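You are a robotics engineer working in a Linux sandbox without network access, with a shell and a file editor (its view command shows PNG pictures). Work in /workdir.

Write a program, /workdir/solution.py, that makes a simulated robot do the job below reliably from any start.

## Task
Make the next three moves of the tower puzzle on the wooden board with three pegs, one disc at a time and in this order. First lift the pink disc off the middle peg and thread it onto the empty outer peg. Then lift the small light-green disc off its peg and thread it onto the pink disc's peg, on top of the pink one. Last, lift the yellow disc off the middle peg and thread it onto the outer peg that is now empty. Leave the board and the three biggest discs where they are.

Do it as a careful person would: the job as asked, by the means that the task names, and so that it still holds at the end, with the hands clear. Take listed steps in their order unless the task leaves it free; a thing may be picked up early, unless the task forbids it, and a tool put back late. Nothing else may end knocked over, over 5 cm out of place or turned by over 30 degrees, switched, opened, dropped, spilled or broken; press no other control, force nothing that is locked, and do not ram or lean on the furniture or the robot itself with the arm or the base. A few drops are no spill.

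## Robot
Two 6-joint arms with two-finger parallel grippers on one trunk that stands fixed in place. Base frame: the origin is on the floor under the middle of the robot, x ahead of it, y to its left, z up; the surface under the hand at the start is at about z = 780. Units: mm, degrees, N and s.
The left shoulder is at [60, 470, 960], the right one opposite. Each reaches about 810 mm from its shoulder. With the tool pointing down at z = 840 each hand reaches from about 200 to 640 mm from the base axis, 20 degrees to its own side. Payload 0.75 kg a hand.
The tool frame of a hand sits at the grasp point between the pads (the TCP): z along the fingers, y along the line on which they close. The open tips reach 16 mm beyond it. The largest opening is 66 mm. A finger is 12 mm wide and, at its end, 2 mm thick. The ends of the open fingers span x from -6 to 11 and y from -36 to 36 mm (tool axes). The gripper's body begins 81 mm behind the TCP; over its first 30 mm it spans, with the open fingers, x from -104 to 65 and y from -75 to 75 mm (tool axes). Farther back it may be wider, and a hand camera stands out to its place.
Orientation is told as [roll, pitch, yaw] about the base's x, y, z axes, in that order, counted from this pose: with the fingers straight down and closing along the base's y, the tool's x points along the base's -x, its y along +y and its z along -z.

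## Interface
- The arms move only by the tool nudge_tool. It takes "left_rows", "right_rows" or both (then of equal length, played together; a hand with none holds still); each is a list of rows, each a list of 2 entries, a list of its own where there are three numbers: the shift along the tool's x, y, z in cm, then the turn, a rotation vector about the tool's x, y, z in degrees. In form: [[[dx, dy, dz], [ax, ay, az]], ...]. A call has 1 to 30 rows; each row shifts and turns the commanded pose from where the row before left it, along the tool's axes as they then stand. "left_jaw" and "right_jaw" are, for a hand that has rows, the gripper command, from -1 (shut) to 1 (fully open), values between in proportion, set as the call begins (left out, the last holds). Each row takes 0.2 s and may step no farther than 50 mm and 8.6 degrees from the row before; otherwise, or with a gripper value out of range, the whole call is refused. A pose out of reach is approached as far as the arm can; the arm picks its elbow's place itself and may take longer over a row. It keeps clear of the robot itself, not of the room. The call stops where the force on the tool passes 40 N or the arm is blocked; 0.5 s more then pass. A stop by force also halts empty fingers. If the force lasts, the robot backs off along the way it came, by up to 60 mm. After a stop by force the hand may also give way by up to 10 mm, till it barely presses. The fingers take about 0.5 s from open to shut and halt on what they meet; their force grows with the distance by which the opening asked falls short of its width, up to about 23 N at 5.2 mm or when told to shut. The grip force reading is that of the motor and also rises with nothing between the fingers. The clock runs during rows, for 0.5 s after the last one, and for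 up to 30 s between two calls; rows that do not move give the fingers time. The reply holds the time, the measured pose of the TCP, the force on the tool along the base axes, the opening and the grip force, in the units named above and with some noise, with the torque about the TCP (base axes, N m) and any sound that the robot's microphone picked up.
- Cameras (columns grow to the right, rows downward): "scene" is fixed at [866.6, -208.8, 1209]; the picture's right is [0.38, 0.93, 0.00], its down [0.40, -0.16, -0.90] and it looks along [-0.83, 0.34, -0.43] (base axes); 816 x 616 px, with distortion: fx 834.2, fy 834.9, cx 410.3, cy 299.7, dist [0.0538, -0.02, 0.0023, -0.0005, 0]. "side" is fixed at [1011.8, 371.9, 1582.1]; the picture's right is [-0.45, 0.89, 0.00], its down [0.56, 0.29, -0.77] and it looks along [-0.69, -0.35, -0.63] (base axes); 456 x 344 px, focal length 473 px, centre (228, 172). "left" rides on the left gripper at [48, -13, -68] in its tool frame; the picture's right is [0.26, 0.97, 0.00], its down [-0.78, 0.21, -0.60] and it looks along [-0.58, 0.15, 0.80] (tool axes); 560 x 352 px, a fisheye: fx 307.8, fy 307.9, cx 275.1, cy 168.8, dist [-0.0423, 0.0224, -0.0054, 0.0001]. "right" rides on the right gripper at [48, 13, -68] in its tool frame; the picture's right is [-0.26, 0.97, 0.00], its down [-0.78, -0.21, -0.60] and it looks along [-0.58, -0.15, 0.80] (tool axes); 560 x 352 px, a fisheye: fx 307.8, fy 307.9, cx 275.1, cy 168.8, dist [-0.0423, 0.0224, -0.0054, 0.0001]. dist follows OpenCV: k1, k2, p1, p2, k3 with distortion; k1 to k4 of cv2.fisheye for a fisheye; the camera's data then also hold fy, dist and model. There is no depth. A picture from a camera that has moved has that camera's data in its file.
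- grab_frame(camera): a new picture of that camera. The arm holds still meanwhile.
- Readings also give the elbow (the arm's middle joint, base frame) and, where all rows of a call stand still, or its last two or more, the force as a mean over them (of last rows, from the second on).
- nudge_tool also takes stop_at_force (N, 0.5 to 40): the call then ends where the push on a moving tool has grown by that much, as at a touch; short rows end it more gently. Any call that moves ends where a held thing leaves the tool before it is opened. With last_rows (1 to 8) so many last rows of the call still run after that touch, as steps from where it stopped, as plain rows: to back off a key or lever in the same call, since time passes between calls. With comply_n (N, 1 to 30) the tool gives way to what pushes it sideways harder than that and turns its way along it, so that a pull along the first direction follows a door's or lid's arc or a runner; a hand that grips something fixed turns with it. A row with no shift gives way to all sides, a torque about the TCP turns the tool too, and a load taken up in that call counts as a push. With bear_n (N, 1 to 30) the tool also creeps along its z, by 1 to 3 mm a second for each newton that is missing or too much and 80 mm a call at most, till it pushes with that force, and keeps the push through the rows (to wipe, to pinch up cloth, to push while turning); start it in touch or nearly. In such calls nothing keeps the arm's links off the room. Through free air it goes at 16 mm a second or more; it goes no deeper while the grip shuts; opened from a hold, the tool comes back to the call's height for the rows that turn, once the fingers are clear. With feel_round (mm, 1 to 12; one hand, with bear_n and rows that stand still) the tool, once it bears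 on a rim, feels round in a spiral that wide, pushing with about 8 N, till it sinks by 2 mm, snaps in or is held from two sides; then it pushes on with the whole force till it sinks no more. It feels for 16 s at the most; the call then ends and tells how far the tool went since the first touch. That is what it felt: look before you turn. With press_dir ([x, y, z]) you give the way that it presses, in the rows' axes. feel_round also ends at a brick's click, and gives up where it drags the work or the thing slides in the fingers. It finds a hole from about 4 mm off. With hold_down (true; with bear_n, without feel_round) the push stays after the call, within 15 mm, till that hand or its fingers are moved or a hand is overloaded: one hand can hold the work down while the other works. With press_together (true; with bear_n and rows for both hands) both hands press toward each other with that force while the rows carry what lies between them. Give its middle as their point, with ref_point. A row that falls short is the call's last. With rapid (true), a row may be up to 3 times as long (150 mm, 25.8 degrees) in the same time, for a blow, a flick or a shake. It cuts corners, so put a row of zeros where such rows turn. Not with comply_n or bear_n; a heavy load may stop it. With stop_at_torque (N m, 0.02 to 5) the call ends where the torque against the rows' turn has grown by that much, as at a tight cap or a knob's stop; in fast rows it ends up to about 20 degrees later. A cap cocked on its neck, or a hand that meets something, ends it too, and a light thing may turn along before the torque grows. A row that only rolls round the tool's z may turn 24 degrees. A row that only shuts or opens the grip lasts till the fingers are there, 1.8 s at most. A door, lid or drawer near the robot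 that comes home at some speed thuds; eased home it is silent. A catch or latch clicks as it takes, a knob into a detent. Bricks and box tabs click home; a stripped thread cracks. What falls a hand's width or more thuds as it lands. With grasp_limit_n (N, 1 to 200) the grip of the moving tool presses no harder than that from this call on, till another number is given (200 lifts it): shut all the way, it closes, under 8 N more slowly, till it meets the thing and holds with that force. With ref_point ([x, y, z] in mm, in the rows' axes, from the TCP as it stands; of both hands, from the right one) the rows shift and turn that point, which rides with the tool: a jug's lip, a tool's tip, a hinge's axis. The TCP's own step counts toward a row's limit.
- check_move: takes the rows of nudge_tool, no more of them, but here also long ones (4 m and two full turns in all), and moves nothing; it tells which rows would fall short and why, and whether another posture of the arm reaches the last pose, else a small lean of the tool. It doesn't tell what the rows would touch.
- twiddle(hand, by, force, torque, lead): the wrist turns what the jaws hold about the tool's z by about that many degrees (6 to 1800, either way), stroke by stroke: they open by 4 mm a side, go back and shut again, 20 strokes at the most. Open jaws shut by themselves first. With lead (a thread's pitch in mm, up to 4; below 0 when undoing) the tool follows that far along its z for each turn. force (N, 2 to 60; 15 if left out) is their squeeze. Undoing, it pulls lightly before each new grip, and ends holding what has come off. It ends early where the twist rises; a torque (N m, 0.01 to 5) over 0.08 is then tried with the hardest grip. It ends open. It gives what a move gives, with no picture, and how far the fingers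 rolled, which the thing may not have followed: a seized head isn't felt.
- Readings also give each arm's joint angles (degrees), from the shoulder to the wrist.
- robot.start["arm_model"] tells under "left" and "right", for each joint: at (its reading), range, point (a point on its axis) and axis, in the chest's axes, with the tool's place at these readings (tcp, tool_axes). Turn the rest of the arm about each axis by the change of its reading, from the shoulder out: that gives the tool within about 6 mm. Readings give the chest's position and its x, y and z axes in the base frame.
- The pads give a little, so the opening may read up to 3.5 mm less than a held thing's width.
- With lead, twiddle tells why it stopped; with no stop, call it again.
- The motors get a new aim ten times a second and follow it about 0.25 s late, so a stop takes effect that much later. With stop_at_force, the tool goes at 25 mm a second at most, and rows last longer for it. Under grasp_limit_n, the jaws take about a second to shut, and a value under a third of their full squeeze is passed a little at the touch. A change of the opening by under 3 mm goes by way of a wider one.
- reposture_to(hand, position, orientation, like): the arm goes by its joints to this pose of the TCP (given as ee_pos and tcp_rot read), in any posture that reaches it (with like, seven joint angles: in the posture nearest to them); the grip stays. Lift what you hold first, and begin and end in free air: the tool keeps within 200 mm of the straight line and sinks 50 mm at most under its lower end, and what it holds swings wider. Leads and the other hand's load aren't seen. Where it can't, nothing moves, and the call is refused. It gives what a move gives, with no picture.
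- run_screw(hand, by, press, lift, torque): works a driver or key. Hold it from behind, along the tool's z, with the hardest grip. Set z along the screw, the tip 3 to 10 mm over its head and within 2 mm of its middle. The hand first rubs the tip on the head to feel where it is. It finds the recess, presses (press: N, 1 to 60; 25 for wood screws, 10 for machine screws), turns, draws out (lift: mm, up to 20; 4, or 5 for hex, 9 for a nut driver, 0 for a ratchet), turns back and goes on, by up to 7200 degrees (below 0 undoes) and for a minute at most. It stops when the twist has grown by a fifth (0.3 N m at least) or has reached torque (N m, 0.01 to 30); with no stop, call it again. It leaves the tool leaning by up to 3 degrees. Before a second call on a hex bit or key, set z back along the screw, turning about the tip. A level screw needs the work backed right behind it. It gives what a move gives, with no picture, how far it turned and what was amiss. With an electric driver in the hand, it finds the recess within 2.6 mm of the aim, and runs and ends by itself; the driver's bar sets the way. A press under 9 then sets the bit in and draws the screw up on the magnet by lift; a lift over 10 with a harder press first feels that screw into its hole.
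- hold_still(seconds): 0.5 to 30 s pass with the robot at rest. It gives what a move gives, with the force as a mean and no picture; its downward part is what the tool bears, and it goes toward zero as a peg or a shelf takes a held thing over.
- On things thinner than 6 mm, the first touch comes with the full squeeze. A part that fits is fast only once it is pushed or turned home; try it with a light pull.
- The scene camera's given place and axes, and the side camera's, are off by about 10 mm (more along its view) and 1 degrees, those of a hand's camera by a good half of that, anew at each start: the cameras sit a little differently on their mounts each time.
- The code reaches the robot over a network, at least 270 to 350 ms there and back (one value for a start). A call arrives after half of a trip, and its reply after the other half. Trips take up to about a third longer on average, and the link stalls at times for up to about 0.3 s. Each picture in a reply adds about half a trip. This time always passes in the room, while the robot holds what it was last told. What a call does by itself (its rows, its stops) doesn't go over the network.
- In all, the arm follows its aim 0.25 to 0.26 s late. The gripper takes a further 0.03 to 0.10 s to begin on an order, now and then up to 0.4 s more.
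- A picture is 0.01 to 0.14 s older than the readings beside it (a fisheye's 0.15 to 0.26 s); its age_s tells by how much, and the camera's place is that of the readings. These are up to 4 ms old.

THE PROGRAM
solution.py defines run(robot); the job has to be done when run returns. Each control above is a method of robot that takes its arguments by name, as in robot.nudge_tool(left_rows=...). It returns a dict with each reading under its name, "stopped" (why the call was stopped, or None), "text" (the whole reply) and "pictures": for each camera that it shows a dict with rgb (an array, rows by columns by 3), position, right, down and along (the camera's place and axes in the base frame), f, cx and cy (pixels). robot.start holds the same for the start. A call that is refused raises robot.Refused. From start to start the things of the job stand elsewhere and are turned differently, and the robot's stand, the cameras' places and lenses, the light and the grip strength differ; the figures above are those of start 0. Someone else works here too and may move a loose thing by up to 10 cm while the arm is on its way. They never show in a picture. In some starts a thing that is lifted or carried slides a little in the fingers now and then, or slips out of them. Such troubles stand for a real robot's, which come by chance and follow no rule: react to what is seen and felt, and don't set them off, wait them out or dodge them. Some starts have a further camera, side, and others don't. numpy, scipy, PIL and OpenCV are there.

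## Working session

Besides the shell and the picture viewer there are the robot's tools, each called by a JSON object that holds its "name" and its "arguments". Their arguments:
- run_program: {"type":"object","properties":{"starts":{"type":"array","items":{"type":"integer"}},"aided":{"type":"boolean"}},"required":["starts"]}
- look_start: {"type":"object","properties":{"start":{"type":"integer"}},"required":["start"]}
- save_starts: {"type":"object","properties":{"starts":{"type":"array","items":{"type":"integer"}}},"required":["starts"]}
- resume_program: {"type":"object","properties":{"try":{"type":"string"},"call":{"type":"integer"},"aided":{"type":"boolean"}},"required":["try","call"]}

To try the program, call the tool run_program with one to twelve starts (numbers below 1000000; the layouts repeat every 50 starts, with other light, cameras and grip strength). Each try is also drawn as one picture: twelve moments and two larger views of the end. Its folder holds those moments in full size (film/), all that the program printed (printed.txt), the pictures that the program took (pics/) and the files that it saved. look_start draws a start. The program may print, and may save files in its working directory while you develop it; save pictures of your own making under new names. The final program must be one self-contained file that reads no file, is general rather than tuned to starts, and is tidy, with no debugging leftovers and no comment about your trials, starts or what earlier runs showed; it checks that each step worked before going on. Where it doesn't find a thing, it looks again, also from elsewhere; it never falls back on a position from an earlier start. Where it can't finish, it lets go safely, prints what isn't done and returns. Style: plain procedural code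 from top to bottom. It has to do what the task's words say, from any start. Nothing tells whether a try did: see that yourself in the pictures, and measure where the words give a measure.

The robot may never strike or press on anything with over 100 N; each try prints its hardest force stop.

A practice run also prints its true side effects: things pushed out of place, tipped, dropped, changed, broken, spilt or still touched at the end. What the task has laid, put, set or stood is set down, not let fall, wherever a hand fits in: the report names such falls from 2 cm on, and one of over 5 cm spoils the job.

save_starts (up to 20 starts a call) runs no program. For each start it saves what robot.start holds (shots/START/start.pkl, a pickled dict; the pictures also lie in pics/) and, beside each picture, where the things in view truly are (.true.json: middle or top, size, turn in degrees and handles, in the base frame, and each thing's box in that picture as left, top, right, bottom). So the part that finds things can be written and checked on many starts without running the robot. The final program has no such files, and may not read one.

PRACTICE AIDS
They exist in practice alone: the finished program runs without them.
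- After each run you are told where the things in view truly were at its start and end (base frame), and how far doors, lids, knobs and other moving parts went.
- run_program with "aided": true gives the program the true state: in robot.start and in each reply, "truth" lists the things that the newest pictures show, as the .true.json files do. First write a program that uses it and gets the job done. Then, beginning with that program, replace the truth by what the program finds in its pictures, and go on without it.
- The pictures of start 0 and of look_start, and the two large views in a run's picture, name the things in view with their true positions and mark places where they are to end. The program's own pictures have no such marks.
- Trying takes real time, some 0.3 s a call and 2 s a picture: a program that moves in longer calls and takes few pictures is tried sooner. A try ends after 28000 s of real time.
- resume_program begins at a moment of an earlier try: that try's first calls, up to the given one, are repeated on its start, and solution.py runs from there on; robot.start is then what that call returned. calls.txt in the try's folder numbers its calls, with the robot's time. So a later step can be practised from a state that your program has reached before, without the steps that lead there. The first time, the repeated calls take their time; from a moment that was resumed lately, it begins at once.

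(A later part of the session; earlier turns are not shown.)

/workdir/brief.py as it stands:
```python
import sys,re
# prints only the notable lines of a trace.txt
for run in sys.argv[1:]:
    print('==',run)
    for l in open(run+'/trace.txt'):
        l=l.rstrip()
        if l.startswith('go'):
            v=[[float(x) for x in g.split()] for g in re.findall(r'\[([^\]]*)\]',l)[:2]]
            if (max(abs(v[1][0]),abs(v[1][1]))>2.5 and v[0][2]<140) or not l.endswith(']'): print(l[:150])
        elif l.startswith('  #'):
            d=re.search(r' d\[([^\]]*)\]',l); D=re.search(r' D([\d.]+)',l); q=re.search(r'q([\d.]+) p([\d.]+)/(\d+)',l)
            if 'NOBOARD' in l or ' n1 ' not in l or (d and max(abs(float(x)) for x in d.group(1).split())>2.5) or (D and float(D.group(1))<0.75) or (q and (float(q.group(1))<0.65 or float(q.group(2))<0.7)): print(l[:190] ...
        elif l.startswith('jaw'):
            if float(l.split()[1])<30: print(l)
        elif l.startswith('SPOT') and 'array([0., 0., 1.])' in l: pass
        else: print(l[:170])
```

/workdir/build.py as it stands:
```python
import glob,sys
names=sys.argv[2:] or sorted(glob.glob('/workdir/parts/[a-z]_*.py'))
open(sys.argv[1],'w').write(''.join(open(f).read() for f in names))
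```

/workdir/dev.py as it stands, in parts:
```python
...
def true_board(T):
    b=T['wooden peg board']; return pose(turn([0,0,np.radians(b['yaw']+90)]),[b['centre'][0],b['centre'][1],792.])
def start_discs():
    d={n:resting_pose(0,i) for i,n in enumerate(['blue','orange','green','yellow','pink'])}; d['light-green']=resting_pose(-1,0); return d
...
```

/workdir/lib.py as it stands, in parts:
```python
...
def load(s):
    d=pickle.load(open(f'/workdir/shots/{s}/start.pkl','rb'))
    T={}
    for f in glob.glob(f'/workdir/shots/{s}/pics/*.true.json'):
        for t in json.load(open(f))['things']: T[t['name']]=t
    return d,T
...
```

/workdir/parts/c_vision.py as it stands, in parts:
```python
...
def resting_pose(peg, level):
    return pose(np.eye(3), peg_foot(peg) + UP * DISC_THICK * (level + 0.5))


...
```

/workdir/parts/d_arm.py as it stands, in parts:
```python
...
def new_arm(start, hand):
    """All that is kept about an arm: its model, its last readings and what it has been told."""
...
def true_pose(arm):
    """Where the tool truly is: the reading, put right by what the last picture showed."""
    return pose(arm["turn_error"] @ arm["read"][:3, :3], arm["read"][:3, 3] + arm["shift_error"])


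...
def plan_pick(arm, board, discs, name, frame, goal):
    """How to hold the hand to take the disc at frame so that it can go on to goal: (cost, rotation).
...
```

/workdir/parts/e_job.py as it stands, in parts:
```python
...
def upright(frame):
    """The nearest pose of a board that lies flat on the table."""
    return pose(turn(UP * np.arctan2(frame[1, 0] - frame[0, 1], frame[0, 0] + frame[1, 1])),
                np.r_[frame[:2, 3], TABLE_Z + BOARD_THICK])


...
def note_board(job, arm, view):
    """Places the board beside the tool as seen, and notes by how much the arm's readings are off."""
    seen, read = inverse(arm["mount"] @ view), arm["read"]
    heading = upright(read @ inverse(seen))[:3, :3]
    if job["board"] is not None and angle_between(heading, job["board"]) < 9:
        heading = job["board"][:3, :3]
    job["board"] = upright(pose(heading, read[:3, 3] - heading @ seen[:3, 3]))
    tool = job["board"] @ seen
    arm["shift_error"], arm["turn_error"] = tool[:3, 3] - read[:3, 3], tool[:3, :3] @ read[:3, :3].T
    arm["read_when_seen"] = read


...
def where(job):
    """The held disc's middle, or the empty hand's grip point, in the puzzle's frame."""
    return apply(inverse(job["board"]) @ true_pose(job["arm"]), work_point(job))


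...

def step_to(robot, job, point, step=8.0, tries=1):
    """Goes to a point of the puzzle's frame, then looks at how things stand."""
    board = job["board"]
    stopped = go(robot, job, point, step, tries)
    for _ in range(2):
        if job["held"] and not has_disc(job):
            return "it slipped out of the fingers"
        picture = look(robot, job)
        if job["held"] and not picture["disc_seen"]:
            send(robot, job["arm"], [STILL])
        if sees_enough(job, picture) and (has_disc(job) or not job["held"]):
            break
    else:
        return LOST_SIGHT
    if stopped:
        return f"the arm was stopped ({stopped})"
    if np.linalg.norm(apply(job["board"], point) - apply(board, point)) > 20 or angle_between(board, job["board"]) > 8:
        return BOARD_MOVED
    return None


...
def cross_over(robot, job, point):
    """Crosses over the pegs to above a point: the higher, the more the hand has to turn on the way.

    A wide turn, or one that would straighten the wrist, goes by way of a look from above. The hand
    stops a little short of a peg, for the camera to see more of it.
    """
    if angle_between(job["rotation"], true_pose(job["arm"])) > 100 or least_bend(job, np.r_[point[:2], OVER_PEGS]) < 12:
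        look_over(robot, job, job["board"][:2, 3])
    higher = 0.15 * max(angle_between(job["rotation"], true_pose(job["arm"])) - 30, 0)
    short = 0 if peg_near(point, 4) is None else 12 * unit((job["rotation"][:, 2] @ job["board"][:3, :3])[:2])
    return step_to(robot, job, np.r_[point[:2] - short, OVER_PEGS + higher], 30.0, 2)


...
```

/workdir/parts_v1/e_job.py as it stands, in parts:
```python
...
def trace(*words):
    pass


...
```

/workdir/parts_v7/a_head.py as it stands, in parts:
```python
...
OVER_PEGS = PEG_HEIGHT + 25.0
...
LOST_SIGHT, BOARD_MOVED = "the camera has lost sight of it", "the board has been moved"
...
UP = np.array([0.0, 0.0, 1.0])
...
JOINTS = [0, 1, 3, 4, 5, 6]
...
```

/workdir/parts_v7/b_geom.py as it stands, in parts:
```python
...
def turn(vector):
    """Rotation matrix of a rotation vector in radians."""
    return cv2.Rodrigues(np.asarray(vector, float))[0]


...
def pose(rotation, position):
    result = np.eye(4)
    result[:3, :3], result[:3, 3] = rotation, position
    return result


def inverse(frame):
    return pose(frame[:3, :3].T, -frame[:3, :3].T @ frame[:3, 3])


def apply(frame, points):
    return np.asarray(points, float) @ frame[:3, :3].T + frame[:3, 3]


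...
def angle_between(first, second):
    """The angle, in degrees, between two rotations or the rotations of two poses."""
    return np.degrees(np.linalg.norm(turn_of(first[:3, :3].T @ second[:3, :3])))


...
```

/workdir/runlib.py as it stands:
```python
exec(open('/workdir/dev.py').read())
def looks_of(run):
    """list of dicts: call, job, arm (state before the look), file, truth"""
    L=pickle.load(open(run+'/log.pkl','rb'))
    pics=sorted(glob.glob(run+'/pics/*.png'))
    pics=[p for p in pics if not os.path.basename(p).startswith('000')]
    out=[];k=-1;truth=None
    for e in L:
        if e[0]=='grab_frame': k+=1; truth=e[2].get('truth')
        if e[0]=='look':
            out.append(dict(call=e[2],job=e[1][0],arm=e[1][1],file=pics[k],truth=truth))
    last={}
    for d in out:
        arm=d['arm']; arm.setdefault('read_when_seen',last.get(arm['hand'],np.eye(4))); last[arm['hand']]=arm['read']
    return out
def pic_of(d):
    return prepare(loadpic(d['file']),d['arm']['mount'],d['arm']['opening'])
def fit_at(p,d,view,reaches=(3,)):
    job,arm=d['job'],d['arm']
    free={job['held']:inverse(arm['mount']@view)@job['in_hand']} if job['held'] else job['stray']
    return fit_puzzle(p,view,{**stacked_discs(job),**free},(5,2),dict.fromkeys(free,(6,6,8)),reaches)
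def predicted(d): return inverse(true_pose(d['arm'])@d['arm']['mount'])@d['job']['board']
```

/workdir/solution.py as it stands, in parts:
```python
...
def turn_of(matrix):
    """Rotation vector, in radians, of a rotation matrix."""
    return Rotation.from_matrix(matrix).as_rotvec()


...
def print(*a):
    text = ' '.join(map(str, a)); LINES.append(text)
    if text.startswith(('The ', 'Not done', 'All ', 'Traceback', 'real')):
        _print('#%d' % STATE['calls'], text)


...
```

{"name": "run_program", "arguments": {"starts": [5815]}}

```text
start 5815: the program ran to its end; ended at 297 s after 194 calls; force stops 0; side effects: none; picture: runs/027_start5815/film.png
truly, at the start (base frame, mm): pink disc middle [421.0, 4.0, 861.0], turned -22.0 degrees; left peg top [424.0, 72.0, 792.0], turned -92.0 degrees; small green disc middle [418.0, -64.0, 800.0], turned -90.0 degrees; yellow disc middle [422.0, 3.0, 846.0], turned -39.0 degrees; right peg top [418.0, -64.0, 792.0], turned -92.0 degrees; large green disc middle [421.0, 4.0, 831.0], turned -56.0 degrees; orange disc middle [422.0, 4.0, 815.0], turned -73.0 degrees; blue disc middle [421.0, 3.0, 800.0], turned -90.0 degrees; wooden peg board middle [421.0, 4.0, 852.0], turned -92.0 degrees; terminal cover middle [553.0, 317.0, 816.0], turned to -0.0 degrees (shut 0.0, open 85.0); red stop button middle [581.0, 423.0, 869.0], slid to 0.0 (shut 0.0, open 4.0); mains cord middle [673.0, -21.0, 783.0]
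truly, at the end (base frame, mm): pink disc middle [424.0, 72.0, 800.0], turned -34.0 degrees; left peg top [425.0, 72.0, 792.0], turned -92.0 degrees; small green disc middle [424.0, 71.0, 815.0], turned -98.0 degrees; yellow disc middle [420.0, -64.0, 800.0], turned -24.0 degrees; right peg top [420.0, -64.0, 792.0], turned -92.0 degrees; red stop button middle [581.0, 423.0, 869.0], slid to 0.0 (shut 0.0, open 4.0); terminal cover middle [553.0, 317.0, 816.0], turned to -0.0 degrees (shut 0.0, open 85.0); black capacitor middle [685.0, 408.0, 863.0], turned -90.0 degrees; power unit middle [623.0, 364.0, 818.0], turned -90.0 degrees; servo plug middle [660.0, 531.0, 821.0], turned -8.0 degrees; small grey parts bag middle [642.0, 511.0, 786.0]; servo drive middle [667.0, 581.0, 819.0], turned -98.0 degrees
truly, parts that move: terminal cover turns from 0 (shut) to 85 (open) degrees: -0 at the start, -0 to -0 on the way, -0 at the end; red stop button slides from 0 (shut) to 4 (open) mm: 0 at the start, 0 to 0 on the way, 0 at the end
#104 The light-green disc: the board has been moved.
#140 The yellow disc: the board has been moved.
#192 All three moves are made.
#194 real time 343
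```

```bash
cd /workdir && cp final_v1.py solution.py; python3 brief.py runs/027_start5815 | cut -c1-170; python3 - <<'E'
exec(open('/workdir/runlib.py').read())
L=looks_of('runs/027_start5815')
last=None
for d in L:
    b=d['job']['board']
    if b is None: continue
    yaw=np.degrees(turn_of(b[:3,:3]))[2]; te=np.degrees(turn_of(d['arm']['turn_error']))
    v=np.r_[b[:2,3],yaw,te]
    if last is None or np.abs(v-last)[:2].max()>4 or np.abs(v-last)[2:].max()>0.8: print(d['call'],d['arm']['hand'],v.round(1)); last=v
E
```

```text
== runs/027_start5815
room scene (array([431.2,  27. ]), np.float64(-3.8))
mount [1.1 2.4 3.9]
  #4 n12 q0.99 p0.98/128 at[-82.3   8.  184.8] d[10.4 15.   2.3]
PLAN pick pink left 3.9 lean 45 heading -0 roll 0 board [421.3  13.1] err 2.1 [ 1.3 -4.6 -5.7]
  #10 n1 q1.00 p1.00/104 at[-17.1 -10.3 166.9] d[-5.3 -7.5  5.7]
mount [1.1 2.4 3.9]
jaw 0.0 -> 38.6 8.9 t 37.0
PLAN put 4.9 lean 45 heading -15 roll -0
PLAN put 4.5 lean 45 heading -15 roll -0
  #53 n12 q0.98 p0.96/146 at[-80.6   8.8 178.7] d[11.4 14.4  0.3]
PLAN pick light-green left 9.0 lean 55 heading -5 roll 0 board [421.1  12.9] err 1.8 [ 1.2 -4.7 -5.7]
PLAN pick light-green right 13.0 lean 50 heading 15 roll 0 board [421.1  12.9] err 0.0 [0. 0. 0.]
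  #58 n1 q1.00 p1.00/146 at[-23.4 -77.2 165.2] d[-10.9  -9.4   7.2]
jaw 0.0 -> 33.7 8.2 t 115.5
PLAN put 0.1 lean 55 heading -10 roll 0
  #92 n1 q1.00 p1.00/82 at[ -8.3  65.5 151.6] d[ 3.3 -4.1 -3.6] D1.00 tilt[ 0.1 -0.6] hand[ 5.2  0.1 12. ] w33.7
PLAN put 0.1 lean 55 heading -10 roll 0
The light-green disc: the board has been moved.
  #107 n12 q0.98 p0.98/104 at[-70.   13.4 179.7] d[21.5  4.4  0.1] D0.98 tilt[36.5 -0.1] hand[ 5.4  0.  11.6] w33.6
PLAN put 0.0 lean 53 heading -5 roll 0
  #109 n12 q0.71 p0.56/118 at[-29.1  66.2 164.4] d[-17.6  -4.9   4.2] D1.00 tilt[ 1.1 -0.8] hand[ 5.2  0.1 11.9] w33.6
PLAN put 0.1 lean 54 heading -5 roll 0
  #111 n1 q0.99 p1.00/89 at[ -1.   71.1 145.4] d[-0.2  3.2 -0.6] D1.00 tilt[ 0.4 -0.8] hand[ 5.1  0.1 12.1] w33.6
  #130 n1 q0.95 p0.96/142 at[-69.2  12.8 182.1] d[23.   3.7  0.4]
PLAN pick yellow left 14.6 lean 55 heading -0 roll 0 board [423.2  23.3] err 1.7 [ 1.8 -4.6  3.4]
PLAN pick yellow right 6.2 lean 50 heading -0 roll 0 board [423.2  23.3] err 0.0 [0. 0. 0.]
mount [ 5.6  2.8 -8.9]
  #136 n12 q0.98 p0.98/113 at[-99.6  27.  179.9] d[-1.8 13.4  2. ]
PLAN pick yellow right 4.6 lean 45 heading 5 roll 0 board [426.7  10.1] err 2.1 [ 0.6 -2.5  8.1]
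  #140 n12 q0.61 p0.67/193 at[-13.8  14.7 155. ] d[-1.  14.4  3.5]
The yellow disc: the board has been moved.
  #144 n1 q0.93 p0.96/113 at[-88.6  -7.9 175.3] d[ 3.2 -1.  -3.5]
PLAN pick yellow right 4.4 lean 45 heading -0 roll 0 board [423.6  -5.8] err 2.1 [ 0.3 -2.6 -1. ]
  #148 n1 q1.00 p1.00/119 at[-16.1   0.7 159.3] d[-4.   1.7  2.3]
mount [ 5.5  2.6 -9. ]
jaw 0.0 -> 42.6 7.9 t 243.6
PLAN put 3.2 lean 45 heading 15 roll 0
  #171 n1 q0.97 p0.99/120 at[-14.9 -70.8 154.4] d[-3.1  1.4 -0.6] D0.97 tilt[1.2 0.6] hand[ 3.  -0.1 11.5] w42.6
PLAN put 3.2 lean 45 heading 15 roll 0
  #192 n12 q0.96 p0.92/126 at[-78.7  -9.4 179.8] d[11.  -2.4  0.9]
All three moves are made.
real time 343
4 left [431.2  27.   -3.8   0.    0.    0. ]
6 left [420.8  13.1  -3.8   1.3  -4.7  -5.7]
12 left [427.   20.3  -3.8   2.   -4.1  -6.6]
18 left [427.7  22.9  -3.8   2.1  -3.5  -7.5]
34 left [426.7  21.3  -3.8   2.3  -4.1  -6.6]
36 left [426.4  22.6  -3.8   2.3  -4.2  -7.7]
42 left [428.6  24.4  -3.8   2.4  -3.4  -8.2]
46 left [431.1  26.1  -3.8   2.3  -2.5  -8.7]
48 left [432.1  26.4  -3.8   2.4  -1.7  -8.6]
55 left [421.   12.8  -3.8   1.2  -4.6  -5.7]
60 left [432.6  21.6  -3.8   2.1  -4.4  -6.4]
66 left [434.2  24.8  -3.8   2.4  -3.5  -7.4]
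92 left [432.6  21.5  -3.8   2.4  -4.3  -6.4]
94 left [429.4  25.7  -3.8   2.6  -3.5  -8.2]
100 left [430.5  27.2  -3.8   2.6  -2.6  -8.6]
107 left [443.4  29.8   5.3   2.8  -1.5  -0. ]
109 left [423.1  23.2   5.3   1.7  -4.5   3.2]
111 left [440.   29.6   5.3   2.6  -4.    1. ]
117 left [441.8  27.7   5.3   3.1  -2.9   0.7]
121 left [444.1  29.2   5.3   2.9  -2.    0.4]
132 left [423.2  23.3   5.3   1.8  -4.6   3.4]
136 right [423.2  23.3   5.3   0.    0.    0. ]
140 right [426.7  10.1   5.3   0.6  -2.5   8.1]
144 right [426.7  -7.1  -4.    0.2  -2.2  -0. ]
148 right [423.6  -5.8  -4.    0.3  -2.6  -1. ]
150 right [427.5  -7.8  -4.    0.1  -2.2   0.2]
179 right [431.1  -9.   -4.   -0.   -1.4   0.5]
192 right [435.3  -9.3  -4.   -0.2  -0.7   0.7]
```

```bash
cd /workdir && cat runlib.py | head -40; python3 - <<'E'
exec(open('/workdir/runlib.py').read())
rows=[]
for run in sorted(glob.glob('runs/0*')):
    if not os.path.exists(run+'/log.pkl') or run.split('/')[1][:3] not in('009','016','017','023','024','025','027'): continue
    try: L=looks_of(run)
    except Exception as e: continue
    L=[d for d in L if d['job']['board'] is not None]
    te=np.array([np.degrees(turn_of(d['arm']['turn_error'])) for d in L])
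    jumps=[];yj=[]
    for a,b in zip(L,L[1:]):
        if a['arm']['hand']!=b['arm']['hand'] or np.allclose(a['arm']['turn_error'],np.eye(3)): continue
        ang=angle_between(a['arm']['read'],a['arm']['read_when_seen'])
        jumps.append((np.linalg.norm((a['job']['board']-b['job']['board'])[:2,3]),ang,(b['arm']['shift_error']-a['arm']['shift_error'])[2]))
        yj.append(abs(np.degrees(turn_of(b['arm']['turn_error']@a['arm']['turn_error'].T))[2]))
    j=np.array(jumps); k=j[:,0].argmax(); s=j[j[:,1]<10]
    rows.append((j[k,0],run[5:],j[k,1].round(),s[:,0].max().round(1),j[:,2].min().round(1),np.abs(te).max(0).round(1),round(max(yj),1)))
rows.sort(key=lambda r:-r[0])
print(len(rows))
for r in rows[:12]: print('%.1f'%r[0],*r[1:])
print('zmin',sorted(r[4] for r in rows)[:6]); print('yaw',sorted(r[5][2] for r in rows)[-8:]); print('tilt',sorted(np.hypot(*r[5][:2]).round(1) for r in rows)[-8:])
E
```

```text
exec(open('/workdir/dev.py').read())
def looks_of(run):
    """list of dicts: call, job, arm (state before the look), file, truth"""
    L=pickle.load(open(run+'/log.pkl','rb'))
    pics=sorted(glob.glob(run+'/pics/*.png'))
    pics=[p for p in pics if not os.path.basename(p).startswith('000')]
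    out=[];k=-1;truth=None
    for e in L:
        if e[0]=='grab_frame': k+=1; truth=e[2].get('truth')
        if e[0]=='look':
            out.append(dict(call=e[2],job=e[1][0],arm=e[1][1],file=pics[k],truth=truth))
    last={}
    for d in out:
        arm=d['arm']; arm.setdefault('read_when_seen',last.get(arm['hand'],np.eye(4))); last[arm['hand']]=arm['read']
    return out
def pic_of(d):
    return prepare(loadpic(d['file']),d['arm']['mount'],d['arm']['opening'])
def fit_at(p,d,view,reaches=(3,)):
    job,arm=d['job'],d['arm']
    free={job['held']:inverse(arm['mount']@view)@job['in_hand']} if job['held'] else job['stray']
    return fit_puzzle(p,view,{**stacked_discs(job),**free},(5,2),dict.fromkeys(free,(6,6,8)),reaches)
def predicted(d): return inverse(true_pose(d['arm'])@d['arm']['mount'])@d['job']['board']
61
22.7 027_start5815 40.0 11.8 -3.5 [3.1 4.7 9. ] 9.0
19.7 009_start315 37.0 2.7 -3.7 [2.9 4.8 7.7] 3.2
19.5 017_start1104 44.0 2.0 -3.7 [1.5 4.5 6.3] 4.1
17.9 023_start3004 44.0 1.6 -3.5 [1.5 4.7 7.2] 3.8
17.3 017_start1309 36.0 3.1 -3.4 [1.7 5.1 7.2] 2.7
17.1 017_start1722 41.0 1.6 -2.7 [3.1 5.6 3.1] 4.5
16.7 016_start14 29.0 2.0 -1.5 [0.8 5.2 5.4] 3.1
16.5 023_start3009 34.0 3.2 -3.7 [1.4 5.1 7. ] 2.7
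15.9 017_start1416 37.0 1.2 -9.0 [2.1 5.  4.1] 4.1
14.9 016_start64 26.0 3.1 -1.7 [0.9 5.2 5.7] 3.1
14.8 017_start1001 40.0 2.9 -2.8 [1.1 2.6 5.2] 1.9
11.9 017_start1619 41.0 1.4 -1.5 [0.7 2.5 2.6] 1.8
zmin [np.float64(-11.0), np.float64(-10.9), np.float64(-9.0), np.float64(-5.5), np.float64(-5.2), np.float64(-5.0)]
yaw [np.float64(6.3), np.float64(6.3), np.float64(7.0), np.float64(7.2), np.float64(7.2), np.float64(7.2), np.float64(7.7), np.float64(9.0)]
tilt [np.float64(5.3), np.float64(5.4), np.float64(5.4), np.float64(5.6), np.float64(5.6), np.float64(5.7), np.float64(6.4), np.float64(6.5)]
```

```bash
cd /workdir && python3 - <<'E'
import glob,re,numpy as np
rows=[]
for f in sorted(glob.glob('runs/0*/trace.txt')):
    if f[5:8] not in('009','016','017','023','024','025','027'): continue
    L=open(f).read().split('\n')
    for i,l in enumerate(L[:-1]):
        if l.startswith('go'):
            v=[np.array(g.split(),float) for g in re.findall(r'\[([^\]]*)\]',l)[:2]]
            n=L[i+1]
            if v[0][2]>157 and abs(v[0][0])>1 and n.startswith('  #') and ' at[' in n:
                at=np.array(re.search(r' at\[([^\]]*)\]',n).group(1).split(),float)
                rows.append((f[5:-10],n.split()[0],'held' if ' hand[' in n else 'open',v[0][2],at-v[0],at[2]))
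print(len(rows))
for kind in('held','open'):
    R=[r for r in rows if r[2]==kind]
    print(kind,len(R))
    for r in sorted(R,key=lambda r:r[5])[:4]: print('  low',r[0],r[1],r[3],r[4].round(1),r[5])
    for r in sorted(R,key=lambda r:-np.hypot(*r[4][:2]))[:4]: print('  off',r[0],r[1],r[3],r[4].round(1))
    print('  >10',sum(np.hypot(*r[4][:2])>10 for r in R),'>12',sum(np.hypot(*r[4][:2])>12 for r in R))
E
```

```text
301
held 153
  low 023_start3004 #101 157.8 [-11.9   0.5 -12.3] 145.5
  low 025_start4044 #98 157.8 [-3.3 -0.9 -9.5] 148.3
  low 016_start2 #92 157.8 [ 1.4  0.2 -7.3] 150.5
  low 017_start1001 #89 157.8 [ 0.7 -2.  -7.3] 150.5
  off 024_start3036 #150 162.2 [ 7.4 31.6  8.5]
  off 024_start3036 #152 157.8 [ 6.4 27.5 17.6]
  off 024_start3036 #154 157.8 [ 4.5 22.8 22.1]
  off 027_start5815 #109 158.9 [-17.3  -3.9   5.5]
  >10 7 >12 4
open 148
  low 017_start1416 #10 158.6 [ 4.1  8.4 -9.1] 149.5
  low 016_start2 #61 158.0 [-1.6 -3.2 -5.9] 152.1
  low 017_start2026 #69 159.5 [ 2.8  1.8 -6.4] 153.1
  low 025_start4028 #63 159.5 [ 1.7  2.1 -6.4] 153.1
  off 023_start3004 #66 159.9 [ 16.7 -10.4  -3.4]
  off 017_start1104 #66 159.8 [18.6 -6.3  0.6]
  off 017_start1309 #58 158.7 [-12.6  11.3   2.9]
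  off 017_start1309 #117 158.2 [-13.   10.1   3.5]
  >10 14 >12 9
```

```bash
cd /workdir && grep -B6 -A4 "#101 " runs/023_start3004/trace.txt | cut -c1-170; grep "PLAN pick light" runs/023_start3004/trace.txt | cut -c1-140; echo; grep -B4 -A2 "#98 " runs/025_start4044/trace.txt | cut -c1-170;  grep "PLAN pick light" runs/025_start4044/trace.txt | cut -c1-140
```

```text
go [  0.  -68.  143.8] [-0.4  0.6  0.3] 
  #96 n1 q1.00 p1.00/122 at[ -0.5 -67.1 143.5] d[-0.2  0.3 -0.5] D0.98 tilt[0.2 0.2] hand[ 5.6 -0.1 10.7] w32.9 
go [  0.  -68.  157.8] [-0.3 -0.6 -0.6] 
  #98 n1 q0.99 p1.00/93 at[ -1.3 -68.8 156.5] d[-0.9 -0.2 -0.8] D0.96 tilt[0.3 0.5] hand[ 5.7 -0.1 10.6] w32.9 
PLAN put 2.0 lean 50 heading -5 roll 1
go [-12.   68.4 157.8] [-0.2  0.4 -9.1] 
  #101 n1 q1.00 p1.00/191 at[-23.9  68.9 145.5] d[-11.6   0.1  -2.8] D1.00 tilt[1.7 7.5] hand[ 6.1 -0.1 10.8] w32.6 
PLAN put 3.9 lean 50 heading -10 roll 7
go [  0.   68.  146.8] [-0.1 -0.3  2.1] 
  #103 n1 q1.00 p1.00/200 at[ -0.   68.2 147.8] d[-0.2  0.6 -1.1] D0.98 tilt[-0.2  0. ] hand[ 6.  -0.2 11.1] w32.6 
go [  0.   68.  124.8] [ 0.4 -0.2  0.9] 
PLAN pick light-green left 16.3 lean 55 heading -10 roll 0 board [420.  -32.3] err 3.9 [ 0.1 -1.   2. ]
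PLAN pick light-green right 3.8 lean 50 heading 15 roll 0 board [420.  -32.3] err 0.0 [0. 0. 0.]
PLAN pick light-green right 3.1 lean 50 heading 15 roll 0 board [417.5 -17.9] err -1.1 [-1.2  4.6 -3.1]

go [  0.  -68.  157.8] [-0.6 -0.6  0.2] 
  #95 n1 q1.00 p1.00/47 at[  0.1 -68.3 157.6] d[ 0.3  0.3 -0.2] D0.98 tilt[-0.1  0.4] hand[ 5.8 -0.3 10. ] w32.8 
PLAN put 0.2 lean 50 heading -10 roll 0
go [-11.9  69.7 157.8] [-0.1 -1.3 -9.3] 
  #98 n1 q1.00 p1.00/158 at[-15.2  68.8 148.3] d[-2.8  0.4 -0.4] D0.98 tilt[ 1.1 -0. ] hand[ 5.9 -0.3  9.5] w32.8 
PLAN put 0.3 lean 51 heading -10 roll -0
go [  0.   68.  146.8] [ 0.7 -0.7  3.5] 
PLAN pick light-green right 1.9 lean 50 heading 15 roll 0 board [421.5 -55.3] err -0.2 [0.3 1.  1.4]
```

```bash
cd /workdir && python3 - <<'E'
exec(open('/workdir/runlib.py').read())
for run,call in(('runs/023_start3004',101),('runs/025_start4044',98)):
    L=pickle.load(open(run+'/log.pkl','rb')); n=0
    for e in L:
        if e[0]=='look':
            if call-3<=e[2]<=call+2: a=e[1][1]; print('   look',e[2],'cmd',a['command'].round(1),'mid',a['play'][:,0].round(2),'half',a['play'][:,1].round(2))
            continue
        n+=1
        if call-4<=n<=call+3 and e[0]=='nudge_tool':
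            print(n,len(e[1]['right_rows']),e[2]['right_ee_pos'],np.array(e[2]['right_joint angles'])[JOINTS],e[2]['right_force'])
    print(a['range'].T)
E
```

```text
97 4 [386.4, -82.0, 962.2] [ 62.3  12.8 107.9 -65.5  36.5  90.5] [2.0, 0.6, -9.8]
   look 98 cmd [ 62.2  11.2 107.2 -64.6  36.4  89.8] mid [ 0.01  0.48  0.24 -0.53  0.25  0.34] half [0.09 1.07 0.38 0.25 0.2  0.15]
99 7 [382.3, 59.4, 962.0] [ 72.8  46.4  51.2 -52.6  72.2  85.7] [-6.2, -24.3, -1.5]
100 3 [381.9, 57.6, 954.4] [ 72.8  46.6  52.2 -52.7  71.8  86.3] [8.4, 30.1, -1.2]
   look 101 cmd [ 72.6  43.7  53.1 -52.4  71.4  86.9] mid [ 0.06  1.41 -0.59 -0.5   0.36 -0.42] half [0.08 1.2  0.33 0.25 0.14 0.18]
102 5 [405.2, 54.3, 957.6] [ 70.8  47.4  50.9 -54.4  70.3  95.5] [-8.0, -19.4, 0.7]
   look 103 cmd [ 70.6  47.6  51.  -54.3  69.9  96. ] mid [ 0.04  1.24 -0.48 -0.42  0.31 -0.35] half [0.07 1.25 0.36 0.29 0.13 0.16]
104 6 [405.5, 53.8, 935.6] [ 70.7  48.7  52.8 -55.4  68.7  98.3] [1.9, 3.2, 5.4]
[[-175. -104.    2. -175. -105. -175.]
 [ 175.   70.  178.  175.  126.  175.]]
94 5 [413.5, -122.5, 961.2] [ 56.7  10.7 110.9 -65.8  35.   90.8] [0.0, -1.4, -8.2]
   look 95 cmd [ 56.6   9.4 110.  -65.1  35.3  89.8] mid [ 0.13  0.21  0.21 -0.35 -0.15  0.56] half [0.12 1.11 0.61 0.33 0.15 0.39]
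96 7 [403.8, 18.2, 954.8] [ 69.6  45.2  54.  -51.5  76.5  90.8] [-9.4, -25.8, -2.6]
97 3 [405.6, 16.2, 952.1] [ 69.4  45.1  54.8 -51.9  76.1  91.6] [9.6, 23.5, -3.7]
   look 98 cmd [ 69.1  42.8  54.8 -52.   76.2  91.1] mid [ 0.24  1.02  0.34 -0.17 -0.09  0.62] half [0.11 1.16 0.41 0.28 0.08 0.21]
99 4 [421.2, 14.2, 954.0] [ 68.1  46.3  52.9 -53.   75.7  90.8] [-11.0, -24.9, -0.8]
   look 100 cmd [ 67.9  46.7  52.2 -53.1  75.6  90.3] mid [ 0.21  0.88  0.3  -0.19 -0.01  0.45] half [0.1  1.21 0.4  0.27 0.1  0.15]
101 6 [422.1, 14.0, 930.9] [ 68.   47.4  55.1 -53.5  73.6  93.4] [1.4, 4.8, 5.6]
[[-175. -104.    2. -175. -105. -175.]
 [ 175.   70.  178.  175.  126.  175.]]
```

```bash
cd /workdir && python3 - <<'E'
def sub(f,a,b):
    s=open(f).read(); assert s.count(a)==1,(f,a); open(f,'w').write(s.replace(a,b))
e='parts/e_job.py'
sub(e,'''    heading = upright(read @ inverse(seen))[:3, :3]
''','''    heading = upright(true_pose(arm) @ inverse(seen))[:3, :3]
''')
sub(e,'''def step_to(robot, job, point, step=8.0, tries=1):
    """Goes to a point of the puzzle's frame, then looks at how things stand."""
''','''def step_to(robot, job, point, step=8.0, tries=1, leeway=20.0):
    """Goes to a point of the puzzle's frame, then looks at how things stand.

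    The board counts as moved if it is then seen more than leeway mm from where it was expected.
    """
''')
sub(e,'''    if np.linalg.norm(apply(job["board"], point) - apply(board, point)) > 20 or angle_between(board, job["board"]) > 8:
        return BOARD_MOVED
    return None
''','''    shift = np.linalg.norm(apply(job["board"], point) - apply(board, point))
    return BOARD_MOVED if shift > leeway or angle_between(board, job["board"]) > 8 else None
''')
sub(e,'''    """Crosses over the pegs to above a point: the higher, the more the hand has to turn on the way.

    A wide turn, or one that would straighten the wrist, goes by way of a look from above. The hand
    stops a little short of a peg, for the camera to see more of it.
    """
''','''    """Crosses over the pegs to above a point: the higher, the farther the hand has to go and to turn.

    A wide turn, or one that would straighten the wrist, goes by way of a look from above. The hand
    stops a little short of a peg, for the camera to see more of it. As the hand turns, the error of
    the readings changes, so it may arrive some way off; that is put right before it comes down.
    """
''')
sub(e,'''    higher = 0.15 * max(angle_between(job["rotation"], true_pose(job["arm"])) - 30, 0)
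''','''    turning = angle_between(job["rotation"], true_pose(job["arm"]))
    higher = 0.15 * max(turning - 30, 0) + 0.04 * np.linalg.norm((point - where(job))[:2])
''')
sub(e,'''    return step_to(robot, job, np.r_[point[:2] - short, OVER_PEGS + higher], 30.0, 2)
''','''    above = np.r_[point[:2] - short, OVER_PEGS + higher]
    trouble = step_to(robot, job, above, 30.0, 2, 25 + 0.5 * turning)
    if not trouble and np.linalg.norm((where(job) - above)[:2]) > 12:
        trouble = step_to(robot, job, above, 30.0, 2)
    return trouble
''')
E
cat plantest.py | head -30; python3 - <<'E'
import glob,re,collections,numpy as np
c=collections.Counter(); nb=0; n=0
for f in sorted(glob.glob('/workdir/runs/0*/trace.txt')):
    if f.split('/')[-2][:3] not in('017','023','025','027'): continue
    last=None;k=0
    for l in open(f):
        if l.startswith('go'):
            g=re.findall(r'\[([^\]]*)\]',l)[0]
            g=np.array(g.split(),float)
            if last is not None and np.abs(g-last).max()<0.8: k+=1
            else:
                if last is not None: c[k+1]+=1
                k=0
            last=g
        n+=l.startswith('  #'); nb+='NOBOARD' in l
print(sorted(c.items()),n,nb)
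E
```

```text
exec(open('/workdir/dev.py').read())
seen=set(); rng=np.random.default_rng(1); err=float(sys.argv[1])
def de(r): return "%.0f/%.0f" % (np.degrees(np.arccos(-r[2, 2])), np.degrees(np.arctan2(-r[0, 1], r[1, 1])))
t0=time.time();n_=0
for s in range(50):
    d,T=load(s); B=true_board(T); key=(round(B[0,3]/35),round(B[1,3]/50))
    if key in seen: continue
    seen.add(key); out=[]
    for h in('left','right'):
        arm=new_arm(d,h); D=start_discs(); o=h[0]; arm['turn_error']=turn(np.radians(rng.normal(size=3)*err))
        for n,tg in (('pink',resting_pose(1,0)),('light-green',resting_pose(1,1)),('yellow',resting_pose(-1,0))):
            f=D.pop(n); c,r=plan_pick(arm,B,D,n,f,tg[:3,3]); n_+=1
            if r is None: o+=' |none'
            else:
                c2,r2=plan_put(arm,B,D,n,tg[:3,3],pose(r.T,GRIP_POINT))
                g=[clearances(B,D,x[:3,3],y[None],grip_opening(n),GRIP_POINT)[0] for x,y in ((f,r),(tg,r2))]
                o+=' |%.0f %s %s g%.0f'%(c,de(r),de(r2),min(g))
            D[n]=tg
        if o.count('none')<3: out.append(o)
    print(s,B[:2,3].astype(int),'  '.join(out))
print((time.time()-t0)/n_)
[(1, 2066), (2, 99), (3, 27), (4, 12), (5, 2)] 2501 1
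```

```bash
cd /workdir && cat > plantest2.py <<'E'
exec(open('/workdir/dev.py').read())
rng=np.random.default_rng(int(sys.argv[3]) if len(sys.argv)>3 else 1); N=int(sys.argv[2])
for a in sys.argv[4:]: exec(a)
for s in map(int,sys.argv[1].split(',')):
    d,T=load(s); B0=true_board(T); fails=[]; worst=[]
    for k in range(N):
        arms=[]
        for h in('left','right'):
            arm=new_arm(d,h); e=np.radians(rng.normal(size=3)*[1.3,3,3.5]); arm['turn_error']=turn(e); arm['shift_error']=np.r_[0,0,rng.normal()*3]
            B=pose(turn(UP*np.radians(rng.normal()*1))@B0[:3,:3],B0[:3,3]+np.r_[rng.normal(size=2)*8,0]); arms.append((arm,B,np.degrees(e).round()))
        D=start_discs(); w=0
        for n,tg in (('pink',resting_pose(1,0)),('light-green',resting_pose(1,1)),('yellow',resting_pose(-1,0))):
            f=D.pop(n); cs=[]
            for arm,B,e in (arms if B0[1,3]>-34 else arms[::-1]):
                cs.append(plan_pick(arm,B,D,n,f,tg[:3,3])[0])
                if cs[-1]<8: break
            if not np.isfinite(min(cs)): fails.append((n,[((B-B0)[:2,3].round().tolist(),e.tolist()) for _,B,e in arms][0]))
            else: w=max(w,min(cs))
            D[n]=tg
        worst.append(w)
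    print(s,B0[:2,3].astype(int),'fails',len(fails),'of',N,'cost med %.0f max %.0f'%(np.median(worst),max(worst)),fails[:4])
E
python3 - <<'E'
exec(open('/workdir/dev.py').read())
print(sorted({(int(true_board(load(s)[1])[0,3]),int(true_board(load(s)[1])[1,3]),s) for s in range(50)}))
E
(python3 plantest2.py 3,10 40 > dbg/p1.txt 2>&1 &); time python3 plantest2.py 30,36,15 30; sleep 30; cat dbg/p1.txt
```

```text
[(258, 75, 3), (289, 25, 10), (291, 25, 20), (309, 75, 14), (338, 25, 38), (340, 75, 19), (350, 75, 5), (353, 25, 24), (355, 75, 22), (369, 25, 45), (373, -25, 16), (373, 25, 32), (379, 25, 1), (381, 25, 37), (381, 25, 47), (381, 75, 31), (388, 25, 29), (394, 75, 43), (421, -179, 36), (421, -178, 34), (421, -153, 27), (421, -131, 21), (421, -103, 9), (421, -96, 8), (421, -81, 46), (421, -78, 6), (421, -60, 12), (421, -58, 44), (421, -40, 7), (421, -33, 4), (421, -25, 25), (421, -24, 48), (421, -24, 49), (421, -17, 40), (421, 4, 15), (421, 10, 28), (421, 12, 0), (421, 13, 26), (421, 32, 35), (421, 35, 17), (421, 35, 23), (421, 39, 18), (421, 74, 42), (421, 75, 11), (471, -186, 30), (471, -130, 39), (471, -115, 2), (471, -114, 33), (471, -22, 13), (471, 55, 41)]
30 [ 471 -186] fails 0 of 30 cost med 5 max 6 []
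36 [ 421 -179] fails 0 of 30 cost med 5 max 6 []
15 [421   4] fails 0 of 30 cost med 8 max 12 []
real	1m4.678s
user	0m56.639s
sys	0m7.736s
```

```bash
cd /workdir && time python3 plantest2.py 41,13 30; cat dbg/p1.txt; pgrep -f plantest2 | wc -l
```

```text
41 [471  55] fails 0 of 30 cost med 6 max 8 []
13 [471 -22] fails 0 of 30 cost med 9 max 17 []
3 [258  75] fails 0 of 40 cost med 16 max 17 []
10 [289  25] fails 0 of 40 cost med 11 max 22 []
0
real	0m38.817s
user	0m34.019s
sys	0m4.804s
```

```bash
cd /workdir; python3 build.py solution.py
```

```text
(no output)
```

{"name": "run_program", "arguments": {"starts": [5815,315,3004,1104,6113,6241]}}

```text
start 5815: the program ran to its end; ended at 259 s after 167 calls; force stops 0; side effects: none; picture: runs/028_start5815/film.png
truly, at the start (base frame, mm): pink disc middle [421.0, 4.0, 861.0], turned -22.0 degrees; left peg top [424.0, 72.0, 792.0], turned -92.0 degrees; small green disc middle [418.0, -64.0, 800.0], turned -90.0 degrees; yellow disc middle [422.0, 3.0, 846.0], turned -39.0 degrees; right peg top [418.0, -64.0, 792.0], turned -92.0 degrees; large green disc middle [421.0, 4.0, 831.0], turned -56.0 degrees; orange disc middle [422.0, 4.0, 815.0], turned -73.0 degrees; blue disc middle [421.0, 3.0, 800.0], turned -90.0 degrees; wooden peg board middle [421.0, 4.0, 852.0], turned -92.0 degrees; terminal cover middle [553.0, 317.0, 816.0], turned to -0.0 degrees (shut 0.0, open 85.0); red stop button middle [581.0, 423.0, 869.0], slid to 0.0 (shut 0.0, open 4.0); mains cord middle [673.0, -21.0, 783.0]
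truly, at the end (base frame, mm): pink disc middle [423.0, 73.0, 800.0], turned -29.0 degrees; left peg top [423.0, 72.0, 792.0], turned -92.0 degrees; small green disc middle [423.0, 71.0, 815.0], turned -86.0 degrees; yellow disc middle [418.0, -63.0, 800.0], turned -28.0 degrees; right peg top [418.0, -64.0, 792.0], turned -92.0 degrees; red stop button middle [581.0, 423.0, 869.0], slid to 0.0 (shut 0.0, open 4.0); terminal cover middle [553.0, 317.0, 816.0], turned to -0.0 degrees (shut 0.0, open 85.0); black capacitor middle [685.0, 408.0, 863.0], turned -90.0 degrees; power unit middle [623.0, 364.0, 818.0], turned -90.0 degrees; servo plug middle [660.0, 531.0, 821.0], turned -8.0 degrees; small grey parts bag middle [642.0, 511.0, 786.0]; servo drive middle [667.0, 581.0, 819.0], turned -98.0 degrees
truly, parts that move: terminal cover turns from 0 (shut) to 85 (open) degrees: -0 at the start, -0 to -0 on the way, -0 at the end; red stop button slides from 0 (shut) to 4 (open) mm: 0 at the start, 0 to 0 on the way, 0 at the end
#165 All three moves are made.
#167 real time 297

start 315: the program ran to its end; ended at 265 s after 174 calls; force stops 0; side effects: none; picture: runs/028_start315/film.png
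truly, at the start (base frame, mm): pink disc middle [421.0, 4.0, 861.0], turned -22.0 degrees; left peg top [424.0, 72.0, 792.0], turned -92.0 degrees; small green disc middle [418.0, -64.0, 800.0], turned -90.0 degrees; yellow disc middle [422.0, 3.0, 846.0], turned -39.0 degrees; right peg top [418.0, -64.0, 792.0], turned -92.0 degrees; large green disc middle [421.0, 4.0, 831.0], turned -56.0 degrees; orange disc middle [422.0, 4.0, 815.0], turned -73.0 degrees; blue disc middle [421.0, 3.0, 800.0], turned -90.0 degrees; wooden peg board middle [421.0, 4.0, 852.0], turned -92.0 degrees; terminal cover middle [553.0, 317.0, 816.0], turned to -0.0 degrees (shut 0.0, open 85.0); red stop button middle [581.0, 423.0, 869.0], slid to 0.0 (shut 0.0, open 4.0); power unit middle [623.0, 364.0, 818.0], turned -90.0 degrees; mains cord middle [673.0, -21.0, 783.0]; black capacitor middle [685.0, 408.0, 863.0], turned -90.0 degrees
truly, at the end (base frame, mm): pink disc middle [423.0, 70.0, 800.0], turned -37.0 degrees; left peg top [422.0, 70.0, 792.0], turned -92.0 degrees; small green disc middle [423.0, 70.0, 815.0], turned -94.0 degrees; yellow disc middle [419.0, -66.0, 800.0], turned -24.0 degrees; right peg top [418.0, -66.0, 792.0], turned -92.0 degrees; red stop button middle [581.0, 423.0, 869.0], slid to 0.0 (shut 0.0, open 4.0); terminal cover middle [553.0, 317.0, 816.0], turned to -0.0 degrees (shut 0.0, open 85.0); power unit middle [623.0, 364.0, 818.0], turned -90.0 degrees; black capacitor middle [685.0, 408.0, 863.0], turned -90.0 degrees; servo drive middle [667.0, 581.0, 819.0], turned -98.0 degrees
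truly, parts that move: terminal cover turns from 0 (shut) to 85 (open) degrees: -0 at the start, -0 to -0 on the way, -0 at the end; red stop button slides from 0 (shut) to 4 (open) mm: 0 at the start, 0 to 0 on the way, 0 at the end
#172 All three moves are made.
#174 real time 309

start 3004: the program ran to its end; ended at 248 s after 171 calls; force stops 0; side effects: none; picture: runs/028_start3004/film.png
truly, at the start (base frame, mm): pink disc middle [421.0, -33.0, 861.0], turned -22.0 degrees; left peg top [424.0, 35.0, 792.0], turned -92.0 degrees; small green disc middle [418.0, -101.0, 800.0], turned -90.0 degrees; yellow disc middle [421.0, -34.0, 846.0], turned -39.0 degrees; right peg top [418.0, -101.0, 792.0], turned -92.0 degrees; large green disc middle [421.0, -33.0, 831.0], turned -56.0 degrees; orange disc middle [421.0, -33.0, 815.0], turned -73.0 degrees; blue disc middle [421.0, -34.0, 800.0], turned -90.0 degrees; wooden peg board middle [421.0, -33.0, 852.0], turned -92.0 degrees; terminal cover middle [553.0, 317.0, 816.0], turned to -0.0 degrees (shut 0.0, open 85.0); mains plug middle [695.0, -259.0, 678.0], turned 0.0 degrees; mains cord middle [673.0, -21.0, 783.0]
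truly, at the end (base frame, mm): pink disc middle [424.0, 32.0, 800.0], turned -35.0 degrees; left peg top [424.0, 31.0, 792.0], turned -93.0 degrees; small green disc middle [423.0, 30.0, 815.0], turned -119.0 degrees; yellow disc middle [419.0, -105.0, 800.0], turned -27.0 degrees; right peg top [418.0, -105.0, 792.0], turned -93.0 degrees; red stop button middle [581.0, 423.0, 869.0], slid to 0.0 (shut 0.0, open 4.0); terminal cover middle [553.0, 317.0, 816.0], turned to -0.0 degrees (shut 0.0, open 85.0); black capacitor middle [685.0, 408.0, 863.0], turned -90.0 degrees; power unit middle [623.0, 364.0, 818.0], turned -90.0 degrees; small grey parts bag middle [642.0, 511.0, 786.0]; servo drive middle [667.0, 581.0, 819.0], turned -98.0 degrees
truly, parts that move: terminal cover turns from 0 (shut) to 85 (open) degrees: -0 at the start, -0 to -0 on the way, -0 at the end; red stop button slides from 0 (shut) to 4 (open) mm: 0 at the start, 0 to 0 on the way, 0 at the end
#169 All three moves are made.
#171 real time 304

start 1104: the program ran to its end; ended at 267 s after 174 calls; force stops 0; side effects: none; picture: runs/028_start1104/film.png
truly, at the start (base frame, mm): pink disc middle [421.0, -33.0, 861.0], turned -22.0 degrees; left peg top [424.0, 35.0, 792.0], turned -92.0 degrees; small green disc middle [418.0, -101.0, 800.0], turned -90.0 degrees; yellow disc middle [421.0, -34.0, 846.0], turned -39.0 degrees; right peg top [418.0, -101.0, 792.0], turned -92.0 degrees; large green disc middle [421.0, -33.0, 831.0], turned -56.0 degrees; orange disc middle [421.0, -33.0, 815.0], turned -73.0 degrees; blue disc middle [421.0, -34.0, 800.0], turned -90.0 degrees; wooden peg board middle [421.0, -33.0, 852.0], turned -92.0 degrees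; terminal cover middle [553.0, 317.0, 816.0], turned to -0.0 degrees (shut 0.0, open 85.0); mains cord middle [673.0, -21.0, 783.0]; red stop button middle [581.0, 423.0, 869.0], slid to 0.0 (shut 0.0, open 4.0); power unit middle [623.0, 364.0, 818.0], turned -90.0 degrees
truly, at the end (base frame, mm): pink disc middle [424.0, 33.0, 800.0], turned -38.0 degrees; left peg top [423.0, 33.0, 792.0], turned -94.0 degrees; small green disc middle [421.0, 33.0, 815.0], turned -107.0 degrees; yellow disc middle [414.0, -102.0, 800.0], turned -27.0 degrees; right peg top [414.0, -103.0, 792.0], turned -94.0 degrees; red stop button middle [581.0, 423.0, 869.0], slid to 0.0 (shut 0.0, open 4.0); terminal cover middle [553.0, 317.0, 816.0], turned to -0.0 degrees (shut 0.0, open 85.0); power unit middle [623.0, 364.0, 818.0], turned -90.0 degrees; black capacitor middle [685.0, 408.0, 863.0], turned -90.0 degrees; servo plug middle [660.0, 531.0, 821.0], turned -8.0 degrees; servo drive middle [667.0, 581.0, 819.0], turned -98.0 degrees
truly, parts that move: terminal cover turns from 0 (shut) to 85 (open) degrees: -0 at the start, -0 to -0 on the way, -0 at the end; red stop button slides from 0 (shut) to 4 (open) mm: 0 at the start, 0 to 0 on the way, 0 at the end
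#172 All three moves are made.
#174 real time 315

start 6113: the program ran to its end; ended at 275 s after 178 calls; force stops 0; side effects: none; picture: runs/028_start6113/film.png
truly, at the start (base frame, mm): pink disc middle [471.0, -22.0, 861.0], turned -22.0 degrees; left peg top [474.0, 46.0, 792.0], turned -92.0 degrees; small green disc middle [468.0, -90.0, 800.0], turned -90.0 degrees; yellow disc middle [472.0, -22.0, 846.0], turned -39.0 degrees; right peg top [468.0, -90.0, 792.0], turned -92.0 degrees; large green disc middle [471.0, -22.0, 831.0], turned -56.0 degrees; orange disc middle [471.0, -22.0, 815.0], turned -73.0 degrees; blue disc middle [471.0, -23.0, 800.0], turned -90.0 degrees; wooden peg board middle [471.0, -22.0, 852.0], turned -92.0 degrees; terminal cover middle [603.0, 267.0, 816.0], turned to -0.0 degrees (shut 0.0, open 85.0); red stop button middle [630.0, 373.0, 869.0], slid to 0.0 (shut 0.0, open 4.0); power unit middle [673.0, 314.0, 818.0], turned -90.0 degrees
truly, at the end (base frame, mm): pink disc middle [473.0, 45.0, 800.0], turned -32.0 degrees; left peg top [474.0, 46.0, 792.0], turned -92.0 degrees; small green disc middle [474.0, 45.0, 815.0], turned -101.0 degrees; yellow disc middle [469.0, -89.0, 800.0], turned -24.0 degrees; right peg top [468.0, -91.0, 792.0], turned -92.0 degrees; red stop button middle [630.0, 373.0, 869.0], slid to 0.0 (shut 0.0, open 4.0); terminal cover middle [603.0, 267.0, 816.0], turned to -0.0 degrees (shut 0.0, open 85.0)
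truly, parts that move: terminal cover turns from 0 (shut) to 85 (open) degrees: -0 at the start, -0 to -0 on the way, -0 at the end; red stop button slides from 0 (shut) to 4 (open) mm: 0 at the start, 0 to 0 on the way, 0 at the end
#176 All three moves are made.
#178 real time 293

start 6241: the program ran to its end; ended at 245 s after 166 calls; force stops 0; side effects: none; picture: runs/028_start6241/film.png
truly, at the start (base frame, mm): pink disc middle [471.0, 55.0, 861.0], turned -22.0 degrees; left peg top [474.0, 123.0, 792.0], turned -92.0 degrees; small green disc middle [468.0, -13.0, 800.0], turned -90.0 degrees; yellow disc middle [472.0, 55.0, 846.0], turned -39.0 degrees; right peg top [468.0, -13.0, 792.0], turned -92.0 degrees; large green disc middle [471.0, 55.0, 831.0], turned -56.0 degrees; orange disc middle [471.0, 55.0, 815.0], turned -73.0 degrees; blue disc middle [471.0, 54.0, 800.0], turned -90.0 degrees; wooden peg board middle [471.0, 55.0, 852.0], turned -92.0 degrees; terminal cover middle [603.0, 267.0, 816.0], turned to -0.0 degrees (shut 0.0, open 85.0); mains cord middle [723.0, -71.0, 783.0]
truly, at the end (base frame, mm): pink disc middle [474.0, 125.0, 800.0], turned -36.0 degrees; left peg top [473.0, 124.0, 792.0], turned -92.0 degrees; small green disc middle [471.0, 124.0, 815.0], turned -105.0 degrees; yellow disc middle [468.0, -12.0, 800.0], turned -29.0 degrees; right peg top [468.0, -12.0, 792.0], turned -92.0 degrees; red stop button middle [630.0, 373.0, 869.0], slid to 0.0 (shut 0.0, open 4.0); terminal cover middle [603.0, 267.0, 816.0], turned to -0.0 degrees (shut 0.0, open 85.0)
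truly, parts that move: terminal cover turns from 0 (shut) to 85 (open) degrees: -0 at the start, -0 to -0 on the way, -0 at the end; red stop button slides from 0 (shut) to 4 (open) mm: 0 at the start, 0 to 0 on the way, 0 at the end
#164 All three moves are made.
#166 real time 268
```

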